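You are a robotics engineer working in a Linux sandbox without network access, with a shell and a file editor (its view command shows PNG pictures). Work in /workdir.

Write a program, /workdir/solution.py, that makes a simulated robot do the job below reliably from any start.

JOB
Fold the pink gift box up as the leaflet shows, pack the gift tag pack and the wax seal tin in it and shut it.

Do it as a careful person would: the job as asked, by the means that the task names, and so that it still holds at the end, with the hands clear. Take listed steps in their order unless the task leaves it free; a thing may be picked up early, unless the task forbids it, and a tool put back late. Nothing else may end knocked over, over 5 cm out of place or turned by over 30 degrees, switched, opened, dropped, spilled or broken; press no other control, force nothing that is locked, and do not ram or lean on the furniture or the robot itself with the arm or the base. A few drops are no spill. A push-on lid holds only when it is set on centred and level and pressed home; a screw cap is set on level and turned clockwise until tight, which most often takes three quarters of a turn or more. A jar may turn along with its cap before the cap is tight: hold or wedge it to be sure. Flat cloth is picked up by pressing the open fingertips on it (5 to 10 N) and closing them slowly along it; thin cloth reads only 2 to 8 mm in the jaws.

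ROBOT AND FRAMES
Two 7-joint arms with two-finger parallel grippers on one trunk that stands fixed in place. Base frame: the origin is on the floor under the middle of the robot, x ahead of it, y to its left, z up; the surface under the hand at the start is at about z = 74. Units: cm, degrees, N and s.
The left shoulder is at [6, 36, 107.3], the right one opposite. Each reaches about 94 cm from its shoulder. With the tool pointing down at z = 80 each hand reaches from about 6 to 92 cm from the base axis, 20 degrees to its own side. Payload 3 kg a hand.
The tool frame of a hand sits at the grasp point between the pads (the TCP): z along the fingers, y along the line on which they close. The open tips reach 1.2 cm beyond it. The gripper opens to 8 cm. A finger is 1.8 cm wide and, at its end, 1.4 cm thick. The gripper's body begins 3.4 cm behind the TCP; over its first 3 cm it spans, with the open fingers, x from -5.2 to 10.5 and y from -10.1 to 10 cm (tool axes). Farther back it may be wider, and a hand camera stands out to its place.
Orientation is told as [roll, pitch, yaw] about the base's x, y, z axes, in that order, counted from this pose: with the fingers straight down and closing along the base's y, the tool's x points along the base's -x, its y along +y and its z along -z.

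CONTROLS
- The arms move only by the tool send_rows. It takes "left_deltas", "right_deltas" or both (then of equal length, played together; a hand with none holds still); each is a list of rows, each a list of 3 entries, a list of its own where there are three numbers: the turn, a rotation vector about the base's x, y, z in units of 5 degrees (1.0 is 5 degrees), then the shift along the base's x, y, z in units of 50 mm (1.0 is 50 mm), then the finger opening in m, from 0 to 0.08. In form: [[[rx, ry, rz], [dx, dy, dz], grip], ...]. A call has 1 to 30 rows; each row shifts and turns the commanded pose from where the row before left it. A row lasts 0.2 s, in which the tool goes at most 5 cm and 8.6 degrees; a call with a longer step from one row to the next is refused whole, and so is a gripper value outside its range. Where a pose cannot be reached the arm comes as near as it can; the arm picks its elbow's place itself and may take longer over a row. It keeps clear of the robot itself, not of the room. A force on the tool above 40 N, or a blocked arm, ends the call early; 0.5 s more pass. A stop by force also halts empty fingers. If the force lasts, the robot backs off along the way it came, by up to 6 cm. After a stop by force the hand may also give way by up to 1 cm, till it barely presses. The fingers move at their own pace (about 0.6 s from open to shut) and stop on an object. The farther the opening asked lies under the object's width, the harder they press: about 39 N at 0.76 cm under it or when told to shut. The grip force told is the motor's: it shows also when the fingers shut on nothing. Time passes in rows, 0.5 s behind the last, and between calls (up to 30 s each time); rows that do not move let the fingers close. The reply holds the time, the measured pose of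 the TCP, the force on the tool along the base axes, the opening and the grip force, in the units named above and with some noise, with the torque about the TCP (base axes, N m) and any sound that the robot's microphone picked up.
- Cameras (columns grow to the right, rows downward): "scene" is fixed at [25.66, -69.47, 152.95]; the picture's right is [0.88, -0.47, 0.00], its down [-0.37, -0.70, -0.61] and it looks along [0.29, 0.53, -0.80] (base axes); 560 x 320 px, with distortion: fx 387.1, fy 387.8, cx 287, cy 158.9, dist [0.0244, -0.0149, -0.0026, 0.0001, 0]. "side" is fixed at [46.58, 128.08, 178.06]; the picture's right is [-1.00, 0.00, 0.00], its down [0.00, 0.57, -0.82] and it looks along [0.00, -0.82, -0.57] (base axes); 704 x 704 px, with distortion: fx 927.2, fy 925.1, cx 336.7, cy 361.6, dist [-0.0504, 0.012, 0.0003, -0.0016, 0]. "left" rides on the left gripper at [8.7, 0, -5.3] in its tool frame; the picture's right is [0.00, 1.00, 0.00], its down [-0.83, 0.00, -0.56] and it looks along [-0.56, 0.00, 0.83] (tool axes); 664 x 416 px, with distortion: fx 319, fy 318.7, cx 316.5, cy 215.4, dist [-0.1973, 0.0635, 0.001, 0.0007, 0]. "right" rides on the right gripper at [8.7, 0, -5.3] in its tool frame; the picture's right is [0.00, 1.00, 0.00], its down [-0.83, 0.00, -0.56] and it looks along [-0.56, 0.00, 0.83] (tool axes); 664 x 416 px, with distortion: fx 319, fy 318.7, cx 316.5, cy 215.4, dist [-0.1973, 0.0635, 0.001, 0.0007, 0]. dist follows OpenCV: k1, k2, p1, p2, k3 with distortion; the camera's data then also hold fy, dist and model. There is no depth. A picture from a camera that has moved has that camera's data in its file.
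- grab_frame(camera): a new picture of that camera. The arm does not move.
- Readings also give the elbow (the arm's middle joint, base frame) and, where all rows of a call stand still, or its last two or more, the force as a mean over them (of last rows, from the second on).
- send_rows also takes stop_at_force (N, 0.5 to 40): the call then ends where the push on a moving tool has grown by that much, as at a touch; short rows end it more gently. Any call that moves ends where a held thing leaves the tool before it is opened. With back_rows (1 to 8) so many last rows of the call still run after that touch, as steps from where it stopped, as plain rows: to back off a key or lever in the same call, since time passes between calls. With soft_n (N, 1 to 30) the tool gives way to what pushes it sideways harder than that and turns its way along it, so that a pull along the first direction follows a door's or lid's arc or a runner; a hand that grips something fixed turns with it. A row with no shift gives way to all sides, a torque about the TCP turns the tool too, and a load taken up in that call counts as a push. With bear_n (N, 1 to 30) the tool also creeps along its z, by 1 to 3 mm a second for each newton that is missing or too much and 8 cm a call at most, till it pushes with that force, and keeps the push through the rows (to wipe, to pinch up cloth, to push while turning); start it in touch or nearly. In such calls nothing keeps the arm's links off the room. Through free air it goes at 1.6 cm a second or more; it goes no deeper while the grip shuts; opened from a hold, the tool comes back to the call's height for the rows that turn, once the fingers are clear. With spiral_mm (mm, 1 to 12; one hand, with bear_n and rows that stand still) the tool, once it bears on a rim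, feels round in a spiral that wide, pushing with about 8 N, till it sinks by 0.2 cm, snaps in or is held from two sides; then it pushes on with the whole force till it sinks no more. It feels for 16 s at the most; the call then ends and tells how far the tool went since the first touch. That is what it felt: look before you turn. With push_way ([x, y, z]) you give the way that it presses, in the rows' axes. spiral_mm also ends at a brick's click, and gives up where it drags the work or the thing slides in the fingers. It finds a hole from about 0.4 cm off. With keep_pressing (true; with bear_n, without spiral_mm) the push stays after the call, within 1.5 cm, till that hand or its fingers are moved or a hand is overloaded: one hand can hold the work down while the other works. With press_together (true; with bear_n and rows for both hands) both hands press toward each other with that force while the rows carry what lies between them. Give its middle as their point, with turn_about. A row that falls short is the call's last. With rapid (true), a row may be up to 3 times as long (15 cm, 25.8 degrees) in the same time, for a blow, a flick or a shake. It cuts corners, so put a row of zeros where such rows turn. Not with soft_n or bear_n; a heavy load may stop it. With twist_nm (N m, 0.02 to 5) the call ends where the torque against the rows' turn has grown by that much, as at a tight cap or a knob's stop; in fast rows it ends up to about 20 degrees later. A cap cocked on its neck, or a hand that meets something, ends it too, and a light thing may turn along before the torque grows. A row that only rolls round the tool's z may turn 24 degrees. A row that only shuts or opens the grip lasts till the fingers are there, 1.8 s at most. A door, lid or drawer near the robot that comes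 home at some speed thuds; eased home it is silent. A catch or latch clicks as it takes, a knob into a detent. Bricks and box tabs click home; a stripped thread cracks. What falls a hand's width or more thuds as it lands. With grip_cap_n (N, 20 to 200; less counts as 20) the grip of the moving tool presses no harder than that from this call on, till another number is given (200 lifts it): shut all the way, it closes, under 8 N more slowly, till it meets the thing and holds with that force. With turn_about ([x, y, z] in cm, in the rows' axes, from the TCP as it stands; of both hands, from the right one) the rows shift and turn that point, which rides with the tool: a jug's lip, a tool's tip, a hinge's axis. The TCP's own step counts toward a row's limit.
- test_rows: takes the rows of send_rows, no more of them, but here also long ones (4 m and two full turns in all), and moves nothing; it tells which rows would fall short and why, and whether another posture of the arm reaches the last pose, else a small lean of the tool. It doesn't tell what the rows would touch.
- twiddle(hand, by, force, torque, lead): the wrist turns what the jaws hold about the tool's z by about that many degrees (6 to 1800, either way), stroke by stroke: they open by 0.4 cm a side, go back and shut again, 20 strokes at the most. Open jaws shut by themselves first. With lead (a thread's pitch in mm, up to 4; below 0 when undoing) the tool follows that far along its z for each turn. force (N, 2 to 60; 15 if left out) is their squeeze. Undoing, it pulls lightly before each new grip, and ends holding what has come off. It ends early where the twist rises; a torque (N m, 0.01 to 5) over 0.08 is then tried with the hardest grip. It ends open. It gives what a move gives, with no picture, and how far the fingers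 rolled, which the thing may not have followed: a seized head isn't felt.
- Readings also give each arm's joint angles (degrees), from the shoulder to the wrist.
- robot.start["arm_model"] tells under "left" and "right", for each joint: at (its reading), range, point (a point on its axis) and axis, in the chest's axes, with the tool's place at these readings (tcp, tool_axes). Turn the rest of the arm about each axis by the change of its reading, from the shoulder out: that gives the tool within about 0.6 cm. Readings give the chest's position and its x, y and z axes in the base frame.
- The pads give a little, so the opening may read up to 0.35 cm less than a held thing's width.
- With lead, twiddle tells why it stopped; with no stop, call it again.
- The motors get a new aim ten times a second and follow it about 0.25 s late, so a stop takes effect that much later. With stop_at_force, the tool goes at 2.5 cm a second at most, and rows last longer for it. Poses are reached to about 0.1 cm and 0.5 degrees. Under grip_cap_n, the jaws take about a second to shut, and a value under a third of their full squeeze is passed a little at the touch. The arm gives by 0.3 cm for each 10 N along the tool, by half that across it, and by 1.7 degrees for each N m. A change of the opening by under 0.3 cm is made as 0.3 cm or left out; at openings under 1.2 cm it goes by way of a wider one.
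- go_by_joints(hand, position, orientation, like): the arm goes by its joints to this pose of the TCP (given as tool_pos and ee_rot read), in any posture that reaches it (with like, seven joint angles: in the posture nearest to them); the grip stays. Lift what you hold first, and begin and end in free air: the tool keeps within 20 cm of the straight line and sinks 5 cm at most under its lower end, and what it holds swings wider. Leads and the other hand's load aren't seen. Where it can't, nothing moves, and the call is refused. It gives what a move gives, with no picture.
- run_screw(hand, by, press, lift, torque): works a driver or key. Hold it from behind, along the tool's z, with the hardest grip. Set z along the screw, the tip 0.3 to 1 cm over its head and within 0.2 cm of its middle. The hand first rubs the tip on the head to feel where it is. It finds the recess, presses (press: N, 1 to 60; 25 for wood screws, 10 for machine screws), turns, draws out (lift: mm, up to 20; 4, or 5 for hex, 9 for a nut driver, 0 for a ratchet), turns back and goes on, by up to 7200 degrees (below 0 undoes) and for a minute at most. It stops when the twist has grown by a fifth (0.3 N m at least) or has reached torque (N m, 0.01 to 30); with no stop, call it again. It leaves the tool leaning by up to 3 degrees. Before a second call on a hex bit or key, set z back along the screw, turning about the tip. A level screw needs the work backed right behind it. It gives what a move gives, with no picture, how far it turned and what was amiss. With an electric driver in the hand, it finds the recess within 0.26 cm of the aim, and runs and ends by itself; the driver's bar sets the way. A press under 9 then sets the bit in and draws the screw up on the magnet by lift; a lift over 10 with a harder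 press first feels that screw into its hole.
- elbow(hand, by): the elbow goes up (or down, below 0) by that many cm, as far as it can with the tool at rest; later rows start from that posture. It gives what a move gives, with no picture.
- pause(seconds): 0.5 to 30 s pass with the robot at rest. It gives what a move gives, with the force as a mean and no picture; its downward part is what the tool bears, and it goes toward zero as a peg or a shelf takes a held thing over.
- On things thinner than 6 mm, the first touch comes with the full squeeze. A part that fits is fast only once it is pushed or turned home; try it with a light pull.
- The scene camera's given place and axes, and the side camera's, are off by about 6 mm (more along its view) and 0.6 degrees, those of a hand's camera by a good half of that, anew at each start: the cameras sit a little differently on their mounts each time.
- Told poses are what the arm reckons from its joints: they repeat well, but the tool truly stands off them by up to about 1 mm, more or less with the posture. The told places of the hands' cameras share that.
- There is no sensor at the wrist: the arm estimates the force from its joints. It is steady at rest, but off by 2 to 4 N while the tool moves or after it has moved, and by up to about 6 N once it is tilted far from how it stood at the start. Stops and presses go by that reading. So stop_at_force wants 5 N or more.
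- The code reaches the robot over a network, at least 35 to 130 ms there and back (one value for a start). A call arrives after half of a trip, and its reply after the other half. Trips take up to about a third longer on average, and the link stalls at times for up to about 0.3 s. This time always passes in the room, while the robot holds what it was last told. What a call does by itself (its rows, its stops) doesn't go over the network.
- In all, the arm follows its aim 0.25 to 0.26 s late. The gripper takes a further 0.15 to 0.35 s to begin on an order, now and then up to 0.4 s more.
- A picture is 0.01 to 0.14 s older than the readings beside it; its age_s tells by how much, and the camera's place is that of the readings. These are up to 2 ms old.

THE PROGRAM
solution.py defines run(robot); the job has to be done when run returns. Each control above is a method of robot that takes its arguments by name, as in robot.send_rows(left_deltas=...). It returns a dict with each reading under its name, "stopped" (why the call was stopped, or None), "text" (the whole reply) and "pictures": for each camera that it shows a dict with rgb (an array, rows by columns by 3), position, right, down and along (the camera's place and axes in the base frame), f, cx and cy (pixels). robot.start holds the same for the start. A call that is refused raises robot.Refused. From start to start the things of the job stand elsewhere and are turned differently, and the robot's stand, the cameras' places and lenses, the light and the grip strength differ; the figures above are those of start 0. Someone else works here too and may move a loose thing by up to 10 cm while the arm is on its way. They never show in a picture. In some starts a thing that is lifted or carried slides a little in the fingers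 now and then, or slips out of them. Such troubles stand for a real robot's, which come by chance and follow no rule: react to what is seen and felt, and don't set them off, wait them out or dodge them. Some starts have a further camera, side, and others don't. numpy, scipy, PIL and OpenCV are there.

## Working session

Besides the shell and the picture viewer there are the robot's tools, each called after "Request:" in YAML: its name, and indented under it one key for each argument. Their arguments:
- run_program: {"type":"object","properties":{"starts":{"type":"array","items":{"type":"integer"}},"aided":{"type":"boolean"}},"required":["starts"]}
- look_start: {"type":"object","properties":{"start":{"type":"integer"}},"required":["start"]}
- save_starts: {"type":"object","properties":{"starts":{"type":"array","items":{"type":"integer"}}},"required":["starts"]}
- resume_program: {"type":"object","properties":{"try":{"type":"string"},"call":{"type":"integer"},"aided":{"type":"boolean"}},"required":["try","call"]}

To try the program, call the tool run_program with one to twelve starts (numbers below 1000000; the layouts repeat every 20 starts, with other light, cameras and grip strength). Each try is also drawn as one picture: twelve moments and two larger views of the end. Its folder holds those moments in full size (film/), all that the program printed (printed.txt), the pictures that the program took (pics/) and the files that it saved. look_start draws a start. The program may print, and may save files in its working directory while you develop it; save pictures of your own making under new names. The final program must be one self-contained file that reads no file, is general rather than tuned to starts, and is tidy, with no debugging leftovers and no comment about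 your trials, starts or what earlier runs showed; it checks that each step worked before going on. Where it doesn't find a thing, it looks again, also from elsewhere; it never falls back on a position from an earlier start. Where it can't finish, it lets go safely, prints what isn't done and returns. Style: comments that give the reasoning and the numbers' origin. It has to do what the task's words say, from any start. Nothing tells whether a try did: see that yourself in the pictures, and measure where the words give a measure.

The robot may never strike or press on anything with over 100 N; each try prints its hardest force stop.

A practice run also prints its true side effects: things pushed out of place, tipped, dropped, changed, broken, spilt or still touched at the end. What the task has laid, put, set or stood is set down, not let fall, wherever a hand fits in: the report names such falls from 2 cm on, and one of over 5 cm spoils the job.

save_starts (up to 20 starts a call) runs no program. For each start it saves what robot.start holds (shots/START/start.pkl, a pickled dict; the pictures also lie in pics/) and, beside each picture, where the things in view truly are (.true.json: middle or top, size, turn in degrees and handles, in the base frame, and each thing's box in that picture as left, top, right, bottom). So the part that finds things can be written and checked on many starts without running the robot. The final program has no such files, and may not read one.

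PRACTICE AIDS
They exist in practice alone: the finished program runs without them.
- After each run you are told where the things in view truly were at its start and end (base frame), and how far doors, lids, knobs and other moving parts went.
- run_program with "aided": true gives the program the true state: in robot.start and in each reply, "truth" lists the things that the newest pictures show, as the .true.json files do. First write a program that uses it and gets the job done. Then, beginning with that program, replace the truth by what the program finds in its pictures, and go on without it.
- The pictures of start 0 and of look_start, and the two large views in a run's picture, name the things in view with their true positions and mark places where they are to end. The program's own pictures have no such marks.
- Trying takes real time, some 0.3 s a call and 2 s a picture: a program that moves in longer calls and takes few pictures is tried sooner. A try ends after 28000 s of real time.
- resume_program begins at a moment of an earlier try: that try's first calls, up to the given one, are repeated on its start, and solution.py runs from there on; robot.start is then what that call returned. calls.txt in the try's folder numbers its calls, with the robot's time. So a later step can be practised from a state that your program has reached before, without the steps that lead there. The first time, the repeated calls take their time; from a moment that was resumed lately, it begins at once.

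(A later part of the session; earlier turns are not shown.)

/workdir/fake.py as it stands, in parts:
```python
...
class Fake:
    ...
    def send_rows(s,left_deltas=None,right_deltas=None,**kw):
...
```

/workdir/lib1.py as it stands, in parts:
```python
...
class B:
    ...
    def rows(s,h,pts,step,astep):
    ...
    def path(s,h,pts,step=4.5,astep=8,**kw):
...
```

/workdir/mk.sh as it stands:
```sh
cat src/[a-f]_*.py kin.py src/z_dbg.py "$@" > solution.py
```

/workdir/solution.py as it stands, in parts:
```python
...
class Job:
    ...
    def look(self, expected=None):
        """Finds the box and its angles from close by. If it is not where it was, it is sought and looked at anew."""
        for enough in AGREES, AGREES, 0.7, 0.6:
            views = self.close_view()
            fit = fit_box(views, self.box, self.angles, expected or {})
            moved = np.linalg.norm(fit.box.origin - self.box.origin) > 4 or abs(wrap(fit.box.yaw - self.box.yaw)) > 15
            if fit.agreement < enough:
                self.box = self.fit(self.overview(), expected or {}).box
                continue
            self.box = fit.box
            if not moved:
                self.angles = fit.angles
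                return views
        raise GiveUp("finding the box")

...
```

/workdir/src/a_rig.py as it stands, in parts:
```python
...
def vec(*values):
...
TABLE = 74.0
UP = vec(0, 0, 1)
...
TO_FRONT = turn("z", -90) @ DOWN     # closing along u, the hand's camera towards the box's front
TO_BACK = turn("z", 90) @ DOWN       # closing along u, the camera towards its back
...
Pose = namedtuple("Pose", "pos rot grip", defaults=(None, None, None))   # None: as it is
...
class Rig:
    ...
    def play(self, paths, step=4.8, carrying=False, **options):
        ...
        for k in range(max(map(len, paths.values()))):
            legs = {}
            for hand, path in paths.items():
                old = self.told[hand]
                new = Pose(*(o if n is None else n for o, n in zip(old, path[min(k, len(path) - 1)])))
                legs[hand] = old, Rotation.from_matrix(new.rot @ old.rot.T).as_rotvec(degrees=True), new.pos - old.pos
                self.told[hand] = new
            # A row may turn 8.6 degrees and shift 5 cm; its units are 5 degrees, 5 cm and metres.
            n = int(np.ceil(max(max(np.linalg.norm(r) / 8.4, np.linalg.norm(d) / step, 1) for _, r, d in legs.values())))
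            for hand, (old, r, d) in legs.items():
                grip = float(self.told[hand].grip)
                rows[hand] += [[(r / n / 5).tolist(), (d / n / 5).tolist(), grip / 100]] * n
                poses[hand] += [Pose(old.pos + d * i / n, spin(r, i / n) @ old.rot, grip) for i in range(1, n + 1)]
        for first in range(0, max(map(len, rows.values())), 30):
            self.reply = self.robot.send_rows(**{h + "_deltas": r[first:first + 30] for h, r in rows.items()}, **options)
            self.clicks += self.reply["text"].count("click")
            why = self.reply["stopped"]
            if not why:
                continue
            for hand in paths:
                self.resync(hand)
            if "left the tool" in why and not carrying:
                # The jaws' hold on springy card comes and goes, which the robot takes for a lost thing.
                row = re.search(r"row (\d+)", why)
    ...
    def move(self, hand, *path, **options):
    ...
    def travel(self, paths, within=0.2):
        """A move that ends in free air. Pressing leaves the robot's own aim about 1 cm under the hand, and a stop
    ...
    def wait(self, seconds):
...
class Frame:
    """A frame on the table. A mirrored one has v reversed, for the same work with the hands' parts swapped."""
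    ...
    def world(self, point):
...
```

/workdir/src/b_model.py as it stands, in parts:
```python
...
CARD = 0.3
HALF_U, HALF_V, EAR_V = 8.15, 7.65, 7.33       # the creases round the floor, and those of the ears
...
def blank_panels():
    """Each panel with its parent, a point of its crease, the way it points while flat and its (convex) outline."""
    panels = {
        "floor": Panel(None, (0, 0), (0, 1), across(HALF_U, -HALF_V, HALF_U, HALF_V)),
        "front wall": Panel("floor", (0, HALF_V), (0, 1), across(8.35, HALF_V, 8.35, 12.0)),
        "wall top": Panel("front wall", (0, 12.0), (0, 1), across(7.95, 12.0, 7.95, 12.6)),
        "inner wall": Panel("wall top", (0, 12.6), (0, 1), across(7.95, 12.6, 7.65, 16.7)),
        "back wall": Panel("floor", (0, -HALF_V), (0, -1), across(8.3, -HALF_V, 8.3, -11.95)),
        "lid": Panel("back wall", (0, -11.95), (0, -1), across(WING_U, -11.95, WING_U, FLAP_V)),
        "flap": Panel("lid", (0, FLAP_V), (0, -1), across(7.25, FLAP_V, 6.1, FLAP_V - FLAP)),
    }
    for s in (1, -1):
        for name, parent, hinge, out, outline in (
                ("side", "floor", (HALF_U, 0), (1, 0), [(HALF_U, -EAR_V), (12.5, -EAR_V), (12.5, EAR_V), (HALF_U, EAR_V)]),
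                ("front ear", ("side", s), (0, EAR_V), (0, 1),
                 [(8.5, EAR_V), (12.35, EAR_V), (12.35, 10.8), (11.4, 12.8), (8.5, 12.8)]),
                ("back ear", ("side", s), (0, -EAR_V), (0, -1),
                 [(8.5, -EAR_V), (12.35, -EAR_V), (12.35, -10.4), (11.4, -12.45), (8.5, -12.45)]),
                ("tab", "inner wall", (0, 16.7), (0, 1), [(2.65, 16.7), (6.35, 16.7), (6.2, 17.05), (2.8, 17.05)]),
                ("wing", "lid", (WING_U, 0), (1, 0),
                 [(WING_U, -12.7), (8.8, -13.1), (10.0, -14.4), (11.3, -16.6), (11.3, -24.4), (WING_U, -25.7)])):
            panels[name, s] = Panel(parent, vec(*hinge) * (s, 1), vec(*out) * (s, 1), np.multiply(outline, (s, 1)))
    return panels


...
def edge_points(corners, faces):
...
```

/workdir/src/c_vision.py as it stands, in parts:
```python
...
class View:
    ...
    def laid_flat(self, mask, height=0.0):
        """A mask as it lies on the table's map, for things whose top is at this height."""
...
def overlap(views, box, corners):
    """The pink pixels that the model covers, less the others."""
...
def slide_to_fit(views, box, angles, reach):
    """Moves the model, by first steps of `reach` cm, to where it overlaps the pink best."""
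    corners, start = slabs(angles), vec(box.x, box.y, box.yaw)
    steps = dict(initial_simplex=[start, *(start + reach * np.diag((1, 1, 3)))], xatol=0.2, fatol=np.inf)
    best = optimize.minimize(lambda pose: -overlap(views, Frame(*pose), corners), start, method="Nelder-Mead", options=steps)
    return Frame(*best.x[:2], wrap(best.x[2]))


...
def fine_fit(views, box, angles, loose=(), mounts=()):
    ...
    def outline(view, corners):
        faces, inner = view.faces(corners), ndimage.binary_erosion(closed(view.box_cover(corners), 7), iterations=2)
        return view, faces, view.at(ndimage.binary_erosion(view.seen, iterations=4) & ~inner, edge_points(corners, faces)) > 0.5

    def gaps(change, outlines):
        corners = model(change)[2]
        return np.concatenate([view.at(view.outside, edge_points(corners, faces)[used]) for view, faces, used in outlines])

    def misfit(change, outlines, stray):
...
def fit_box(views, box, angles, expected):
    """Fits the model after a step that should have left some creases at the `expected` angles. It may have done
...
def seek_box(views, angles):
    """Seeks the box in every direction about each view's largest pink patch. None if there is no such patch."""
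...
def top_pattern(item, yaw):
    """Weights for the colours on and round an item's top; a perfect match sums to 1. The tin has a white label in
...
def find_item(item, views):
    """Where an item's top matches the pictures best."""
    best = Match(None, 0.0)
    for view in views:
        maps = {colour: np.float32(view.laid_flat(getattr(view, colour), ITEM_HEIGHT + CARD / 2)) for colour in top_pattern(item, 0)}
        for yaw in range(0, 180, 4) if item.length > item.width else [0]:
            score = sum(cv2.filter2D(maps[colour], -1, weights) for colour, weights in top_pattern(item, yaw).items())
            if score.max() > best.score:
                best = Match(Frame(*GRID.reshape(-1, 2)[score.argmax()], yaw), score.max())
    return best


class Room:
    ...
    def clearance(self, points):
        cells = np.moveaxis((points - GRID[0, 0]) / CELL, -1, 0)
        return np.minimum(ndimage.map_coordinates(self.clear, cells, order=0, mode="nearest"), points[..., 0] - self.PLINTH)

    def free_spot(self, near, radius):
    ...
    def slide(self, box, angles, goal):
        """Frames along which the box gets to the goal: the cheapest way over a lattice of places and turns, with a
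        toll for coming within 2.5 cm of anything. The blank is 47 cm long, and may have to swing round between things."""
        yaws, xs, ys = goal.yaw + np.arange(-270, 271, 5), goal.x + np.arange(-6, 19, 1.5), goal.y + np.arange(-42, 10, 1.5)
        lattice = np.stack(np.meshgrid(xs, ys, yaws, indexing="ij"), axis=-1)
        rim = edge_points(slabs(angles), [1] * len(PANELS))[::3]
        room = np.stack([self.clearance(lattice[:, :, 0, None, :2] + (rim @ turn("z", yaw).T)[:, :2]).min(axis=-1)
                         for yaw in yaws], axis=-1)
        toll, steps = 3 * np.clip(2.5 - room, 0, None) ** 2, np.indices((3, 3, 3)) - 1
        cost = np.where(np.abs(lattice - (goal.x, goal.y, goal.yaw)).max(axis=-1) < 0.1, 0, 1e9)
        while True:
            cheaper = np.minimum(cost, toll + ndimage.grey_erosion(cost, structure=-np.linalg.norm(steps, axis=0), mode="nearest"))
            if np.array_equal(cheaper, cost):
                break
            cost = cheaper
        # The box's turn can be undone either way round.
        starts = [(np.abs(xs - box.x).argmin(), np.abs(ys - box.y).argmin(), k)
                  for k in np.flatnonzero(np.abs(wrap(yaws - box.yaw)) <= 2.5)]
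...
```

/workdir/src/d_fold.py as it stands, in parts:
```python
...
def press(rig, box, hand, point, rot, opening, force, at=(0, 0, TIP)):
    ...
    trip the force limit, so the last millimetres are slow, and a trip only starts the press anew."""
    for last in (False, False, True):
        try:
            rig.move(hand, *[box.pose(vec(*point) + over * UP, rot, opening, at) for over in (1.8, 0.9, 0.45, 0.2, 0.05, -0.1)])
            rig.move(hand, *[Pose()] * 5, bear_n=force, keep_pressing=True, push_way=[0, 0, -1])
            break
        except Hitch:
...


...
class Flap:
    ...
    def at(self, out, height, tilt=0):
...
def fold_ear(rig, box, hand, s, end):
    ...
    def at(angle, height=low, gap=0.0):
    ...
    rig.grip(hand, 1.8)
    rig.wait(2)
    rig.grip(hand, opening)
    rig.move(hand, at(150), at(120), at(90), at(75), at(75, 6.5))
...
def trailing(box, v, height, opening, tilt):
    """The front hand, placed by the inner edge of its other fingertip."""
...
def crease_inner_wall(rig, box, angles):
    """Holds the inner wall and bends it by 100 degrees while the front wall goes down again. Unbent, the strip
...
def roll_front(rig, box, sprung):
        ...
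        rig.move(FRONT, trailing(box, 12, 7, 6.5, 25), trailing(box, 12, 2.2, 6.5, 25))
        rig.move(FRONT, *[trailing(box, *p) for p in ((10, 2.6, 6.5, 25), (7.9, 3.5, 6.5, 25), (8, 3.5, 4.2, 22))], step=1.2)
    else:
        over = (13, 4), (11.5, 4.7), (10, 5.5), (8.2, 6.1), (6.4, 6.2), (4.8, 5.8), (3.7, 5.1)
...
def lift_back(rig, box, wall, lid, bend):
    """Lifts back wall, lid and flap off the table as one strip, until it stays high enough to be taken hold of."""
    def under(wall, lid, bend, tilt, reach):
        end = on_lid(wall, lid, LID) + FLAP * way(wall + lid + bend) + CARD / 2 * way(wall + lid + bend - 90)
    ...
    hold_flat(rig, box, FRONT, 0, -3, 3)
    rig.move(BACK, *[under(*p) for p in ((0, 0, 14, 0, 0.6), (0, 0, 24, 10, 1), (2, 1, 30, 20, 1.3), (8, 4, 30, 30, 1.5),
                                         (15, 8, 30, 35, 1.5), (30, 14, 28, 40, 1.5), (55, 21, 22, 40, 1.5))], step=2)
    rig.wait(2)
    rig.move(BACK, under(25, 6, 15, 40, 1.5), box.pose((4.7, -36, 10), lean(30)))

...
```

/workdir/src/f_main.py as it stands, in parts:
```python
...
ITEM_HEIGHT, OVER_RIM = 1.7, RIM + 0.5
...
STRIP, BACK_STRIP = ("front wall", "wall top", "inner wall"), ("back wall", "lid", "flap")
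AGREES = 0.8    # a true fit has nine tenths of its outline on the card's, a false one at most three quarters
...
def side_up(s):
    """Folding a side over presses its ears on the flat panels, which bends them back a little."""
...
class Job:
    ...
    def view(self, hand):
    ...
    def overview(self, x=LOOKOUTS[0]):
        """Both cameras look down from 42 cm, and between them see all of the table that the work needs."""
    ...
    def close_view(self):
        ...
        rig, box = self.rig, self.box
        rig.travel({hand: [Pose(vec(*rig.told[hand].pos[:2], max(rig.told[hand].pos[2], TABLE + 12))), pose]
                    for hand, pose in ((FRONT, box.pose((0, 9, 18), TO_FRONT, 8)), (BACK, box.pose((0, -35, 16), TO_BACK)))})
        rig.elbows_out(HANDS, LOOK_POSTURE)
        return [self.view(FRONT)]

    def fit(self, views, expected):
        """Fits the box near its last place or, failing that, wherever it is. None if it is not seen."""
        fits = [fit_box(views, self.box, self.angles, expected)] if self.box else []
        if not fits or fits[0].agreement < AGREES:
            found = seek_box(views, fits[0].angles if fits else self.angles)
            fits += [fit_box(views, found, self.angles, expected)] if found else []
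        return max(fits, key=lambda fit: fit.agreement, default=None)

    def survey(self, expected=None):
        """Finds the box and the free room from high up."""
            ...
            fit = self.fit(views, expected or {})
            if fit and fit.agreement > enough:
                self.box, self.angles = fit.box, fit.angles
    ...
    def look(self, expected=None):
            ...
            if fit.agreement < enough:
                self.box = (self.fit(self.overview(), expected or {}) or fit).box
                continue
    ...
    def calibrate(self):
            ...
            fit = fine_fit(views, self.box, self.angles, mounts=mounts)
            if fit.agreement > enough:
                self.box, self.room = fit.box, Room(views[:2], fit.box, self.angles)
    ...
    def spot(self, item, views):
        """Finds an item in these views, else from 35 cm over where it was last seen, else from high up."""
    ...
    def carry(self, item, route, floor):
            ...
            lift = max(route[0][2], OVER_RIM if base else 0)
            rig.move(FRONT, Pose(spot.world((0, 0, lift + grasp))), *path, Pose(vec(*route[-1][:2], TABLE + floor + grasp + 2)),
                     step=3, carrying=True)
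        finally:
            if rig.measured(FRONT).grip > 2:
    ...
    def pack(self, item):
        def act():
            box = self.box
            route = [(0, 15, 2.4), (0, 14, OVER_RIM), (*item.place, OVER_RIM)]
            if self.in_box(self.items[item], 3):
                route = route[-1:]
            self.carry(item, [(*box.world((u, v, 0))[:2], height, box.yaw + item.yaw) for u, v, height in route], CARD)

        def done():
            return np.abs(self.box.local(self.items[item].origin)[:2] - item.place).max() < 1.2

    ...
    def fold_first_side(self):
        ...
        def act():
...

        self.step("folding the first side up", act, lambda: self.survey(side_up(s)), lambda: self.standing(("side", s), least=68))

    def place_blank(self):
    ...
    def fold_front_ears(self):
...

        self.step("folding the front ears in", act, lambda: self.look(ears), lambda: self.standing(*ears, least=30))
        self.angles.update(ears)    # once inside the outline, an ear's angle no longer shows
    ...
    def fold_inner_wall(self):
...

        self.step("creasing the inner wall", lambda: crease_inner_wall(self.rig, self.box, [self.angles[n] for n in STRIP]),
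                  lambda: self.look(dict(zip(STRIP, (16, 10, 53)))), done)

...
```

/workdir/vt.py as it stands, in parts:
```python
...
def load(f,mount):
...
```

```bash
cd /workdir && cat > tmp/ed.py <<'E'
def sub(path, a, b):
    s=open(path).read(); assert s.count(a)==1,(path,a,s.count(a)); open(path,'w').write(s.replace(a,b))
def cut(path, a, b, new):
    s=open(path).read(); i=s.index(a); j=s.index(b,i); open(path,'w').write(s[:i]+new+s[j:])
D,F,C,A,B='src/d_fold.py','src/f_main.py','src/c_vision.py','src/a_rig.py','src/b_model.py'
E
python - <<'E'
exec(open('tmp/ed.py').read())
cut(F,'    def fit(','    def survey(','''    def fit(self, views, expected):
        """Fits the box near its last place or, failing that, wherever it is."""
        fit = fit_box(views, self.box, self.angles, expected)
        elsewhere = seek_box(views, fit.angles) if fit.agreement < AGREES else None
        if elsewhere:
            fit = max(fit, fit_box(views, elsewhere, self.angles, expected), key=lambda fit: fit.agreement)
        return fit

''')
sub(F,'if fit and fit.agreement > enough:','if fit.agreement > enough:')
sub(F,'(self.fit(self.overview(), expected or {}) or fit).box','self.fit(self.overview(), expected or {}).box')
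sub(A,'''            n = int(np.ceil(max(max(np.linalg.norm(r) / 8.4, np.linalg.norm(d) / step, 1) for _, r, d in legs.values())))
''','''            needs = [max(np.linalg.norm(r) / 8.4, np.linalg.norm(d) / step, 1) for _, r, d in legs.values()]
            n = int(np.ceil(max(needs)))
''')
sub(A,'''            self.reply = self.robot.send_rows(**{h + "_deltas": r[first:first + 30] for h, r in rows.items()}, **options)
''','''            deltas = {hand + "_deltas": rows[hand][first:first + 30] for hand in paths}
            self.reply = self.robot.send_rows(**deltas, **options)
''')
sub(B,'''("side", "floor", (HALF_U, 0), (1, 0), [(HALF_U''','''("side", "floor", (HALF_U, 0), (1, 0),
                 [(HALF_U''')
sub(C,'''    steps = dict(initial_simplex=[start, *(start + reach * np.diag((1, 1, 3)))], xatol=0.2, fatol=np.inf)
    best = optimize.minimize(lambda pose: -overlap(views, Frame(*pose), corners), start, method="Nelder-Mead", options=steps)
''','''    steps = dict(initial_simplex=[start, *(start + reach * np.diag((1, 1, 3)))], xatol=0.2, fatol=np.inf)
    best = optimize.minimize(lambda pose: -overlap(views, Frame(*pose), corners), start,
                             method="Nelder-Mead", options=steps)
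''')
sub(C,'''        return view, faces, view.at(ndimage.binary_erosion(view.seen, iterations=4) & ~inner, edge_points(corners, faces)) > 0.5
''','''        shows = ndimage.binary_erosion(view.seen, iterations=4) & ~inner
        return view, faces, view.at(shows, edge_points(corners, faces)) > 0.5
''')
sub(C,'''        return np.concatenate([view.at(view.outside, edge_points(corners, faces)[used]) for view, faces, used in outlines])
''','''        return np.hstack([view.at(view.outside, edge_points(corners, faces)[used]) for view, faces, used in outlines])
''')
sub(C,'''        maps = {colour: np.float32(view.laid_flat(getattr(view, colour), ITEM_HEIGHT + CARD / 2)) for colour in top_pattern(item, 0)}
''','''        maps = {colour: np.float32(view.laid_flat(getattr(view, colour), ITEM_HEIGHT + CARD / 2))
                for colour in top_pattern(item, 0)}
''')
sub(C,'''        return np.minimum(ndimage.map_coordinates(self.clear, cells, order=0, mode="nearest"), points[..., 0] - self.PLINTH)
''','''        clear = ndimage.map_coordinates(self.clear, cells, order=0, mode="nearest")
        return np.minimum(clear, points[..., 0] - self.PLINTH)
''')
sub(C,'''turns, with a
        toll for coming within 2.5 cm of anything. The blank is 47 cm long, and may have to swing round between things."""
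        yaws, xs, ys = goal.yaw + np.arange(-270, 271, 5), goal.x + np.arange(-6, 19, 1.5), goal.y + np.arange(-42, 10, 1.5)
''','''turns, with a
        toll for coming within 2.5 cm of anything. The blank is 47 cm long and may have to swing between things."""
        xs, ys = goal.x + np.arange(-6, 19, 1.5), goal.y + np.arange(-42, 10, 1.5)
        yaws = goal.yaw + np.arange(-270, 271, 5)
''')
sub(C,'''        toll, steps = 3 * np.clip(2.5 - room, 0, None) ** 2, np.indices((3, 3, 3)) - 1
''','''        toll, steps = 3 * np.clip(2.5 - room, 0, None) ** 2, np.indices((3, 3, 3)) - 1
        lengths = np.linalg.norm(steps, axis=0)
''')
sub(C,'structure=-np.linalg.norm(steps, axis=0), mode','structure=-lengths, mode')
sub(D,'''            rig.move(hand, *[box.pose(vec(*point) + over * UP, rot, opening, at) for over in (1.8, 0.9, 0.45, 0.2, 0.05, -0.1)])
''','''            rig.move(hand, *way_down)
''')
sub(D,'''    for last in (False, False, True):
''','''    way_down = [box.pose(vec(*point) + over * UP, rot, opening, at) for over in (1.8, 0.9, 0.45, 0.2, 0.05, -0.1)]
    for last in (False, False, True):
''')
sub(D,'''        rig.move(FRONT, *[trailing(box, *p) for p in ((10, 2.6, 6.5, 25), (7.9, 3.5, 6.5, 25), (8, 3.5, 4.2, 22))], step=1.2)
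''','''        upright = (10, 2.6, 6.5, 25), (7.9, 3.5, 6.5, 25), (8, 3.5, 4.2, 22)
        rig.move(FRONT, *[trailing(box, *p) for p in upright], step=1.2)
''')
cut(D,'    rig.move(BACK, *[under(*p) for p in ((0, 0, 14','    rig.wait(2)\n    rig.move(BACK, under(25','''    # The finger leans more and more, to get under the flap's end as the table leaves it room.
    arc = ((0, 0, 14, 0, 0.6), (0, 0, 24, 10, 1), (2, 1, 30, 20, 1.3), (8, 4, 30, 30), (15, 8, 30, 35), (30, 14, 28),
           (55, 21, 22))
    rig.move(BACK, *[under(*p) for p in arc], step=2)
''')
sub(D,'def under(wall, lid, bend, tilt, reach):','def under(wall, lid, bend, tilt=40, reach=1.5):')
sub(D,'under(25, 6, 15, 40, 1.5)','under(25, 6, 15)')
sub(F,'''        rig.travel({hand: [Pose(vec(*rig.told[hand].pos[:2], max(rig.told[hand].pos[2], TABLE + 12))), pose]
                    for hand, pose in ((FRONT, box.pose((0, 9, 18), TO_FRONT, 8)), (BACK, box.pose((0, -35, 16), TO_BACK)))})
''','''        poses = {FRONT: box.pose((0, 9, 18), TO_FRONT, 8), BACK: box.pose((0, -35, 16), TO_BACK)}
        rig.travel({hand: [Pose(vec(*rig.told[hand].pos[:2], max(rig.told[hand].pos[2], TABLE + 12))), pose]
                    for hand, pose in poses.items()})
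''')
sub(F,'''            rig.move(FRONT, Pose(spot.world((0, 0, lift + grasp))), *path, Pose(vec(*route[-1][:2], TABLE + floor + grasp + 2)),
                     step=3, carrying=True)
''','''            rig.move(FRONT, Pose(spot.world((0, 0, lift + grasp))), *path,
                     Pose(vec(*route[-1][:2], TABLE + floor + grasp + 2)), step=3, carrying=True)
''')
sub(F,'''act, lambda: self.survey(side_up(s)), lambda''','''act, lambda: self.survey(side_up(s)),
                  lambda''')
sub(F,'''        def done():
            return self.angles["front wall"] < 30 and''','''        def act():
            crease_inner_wall(self.rig, self.box, [self.angles[name] for name in STRIP])

        def done():
            return self.angles["front wall"] < 30 and''')
sub(F,'''lambda: crease_inner_wall(self.rig, self.box, [self.angles[n] for n in STRIP]),
                  lambda: self.look''','''act, lambda: self.look''')
E
awk 'length>120{print FILENAME":"FNR": "$0}' src/[a-f]_*.py; sh mk.sh; python -m pyflakes solution.py 2>/dev/null | head; python -c "import solution"; python - <<'E'
import json,glob
for s in range(20):
    try: d=json.load(open(f'/workdir/shots/{s}/pics/000_scene.true.json'))
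    except Exception as e: print(s,e); continue
    d=d if isinstance(d,list) else d['things']
    T={t['name']:t for t in d}
    import os
    print(s, 'side' if os.path.exists(f'/workdir/shots/{s}/pics/000_side.png') else '    ', *[f"{k.split()[-1]} {T[k]['centre'][0]:.0f},{T[k]['centre'][1]:.0f},{T[k].get('yaw',0):.0f}" for k in ('pink gift box','gift tag pack','wax seal tin','iron type holder','roller handle') if k in T], sep=' | ')
E
```

```text
0 | side | box 47,-14,153 | pack 42,14,-21 | tin 53,13,-76 | holder 69,4,-90 | handle 69,-46,-90
1 | side | box 45,-22,146 | pack 35,12,152 | tin 52,9,-114 | holder 64,4,-90
2 | side | box 44,-8,158 | pack 36,18,-108 | tin 49,17,-91 | holder 64,9,-90 | handle 64,-41,-90
3 | side | box 45,-12,178 | pack 39,17,87 | tin 49,18,-77 | handle 64,-41,-90
4 | side | box 48,-8,-180 | pack 37,15,-24 | tin 52,15,-75
5 | side | box 42,-17,-159 | pack 36,14,104 | tin 50,14,-73 | holder 64,9,-90
6 | side | box 52,-13,155 | pack 42,16,-102 | tin 59,20,-105
7 | side | box 43,-19,158 | pack 37,14,80 | tin 51,11,-96 | holder 64,4,-90 | handle 64,-46,-90
8 | side | box 44,-26,-112 | pack 39,4,169 | tin 52,4,-116 | holder 64,-6,-90 | handle 64,-56,-90
9 | side | box 48,-14,-176 | pack 35,16,158 | tin 52,14,-109
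10 | side | box 48,-16,6 | pack 36,18,-59 | tin 51,20,-77 | holder 64,9,-90
11 | side | box 53,-15,148 | pack 38,14,-33 | tin 51,15,-55 | holder 69,9,-90
12 | side | box 43,-28,164 | pack 34,8,85 | tin 47,4,-109 | holder 64,-1,-90
13 | side | box 48,-18,-174 | pack 31,4,-142 | tin 49,5,-87 | holder 64,-1,-90
14 | side | box 55,-16,140 | pack 50,13,-166 | tin 61,11,-124 | holder 74,4,-90
15 | side | box 44,-6,148 | pack 36,24,-7 | tin 47,20,-79 | holder 64,14,-90
16 | side | box 48,-22,-178 | pack 40,14,163 | tin 52,14,-76 | holder 64,4,-90 | handle 64,-46,-90
17 | side | box 42,-12,-149 | pack 36,17,-69 | tin 46,17,-92 | handle 64,-41,-90
18 | side | box 46,-18,159 | pack 41,10,73 | tin 52,4,-61 | holder 69,-1,-90 | handle 69,-51,-90
19 | side | box 47,-23,173 | pack 40,6,-151 | tin 52,10,-113 | holder 69,-1,-90
```

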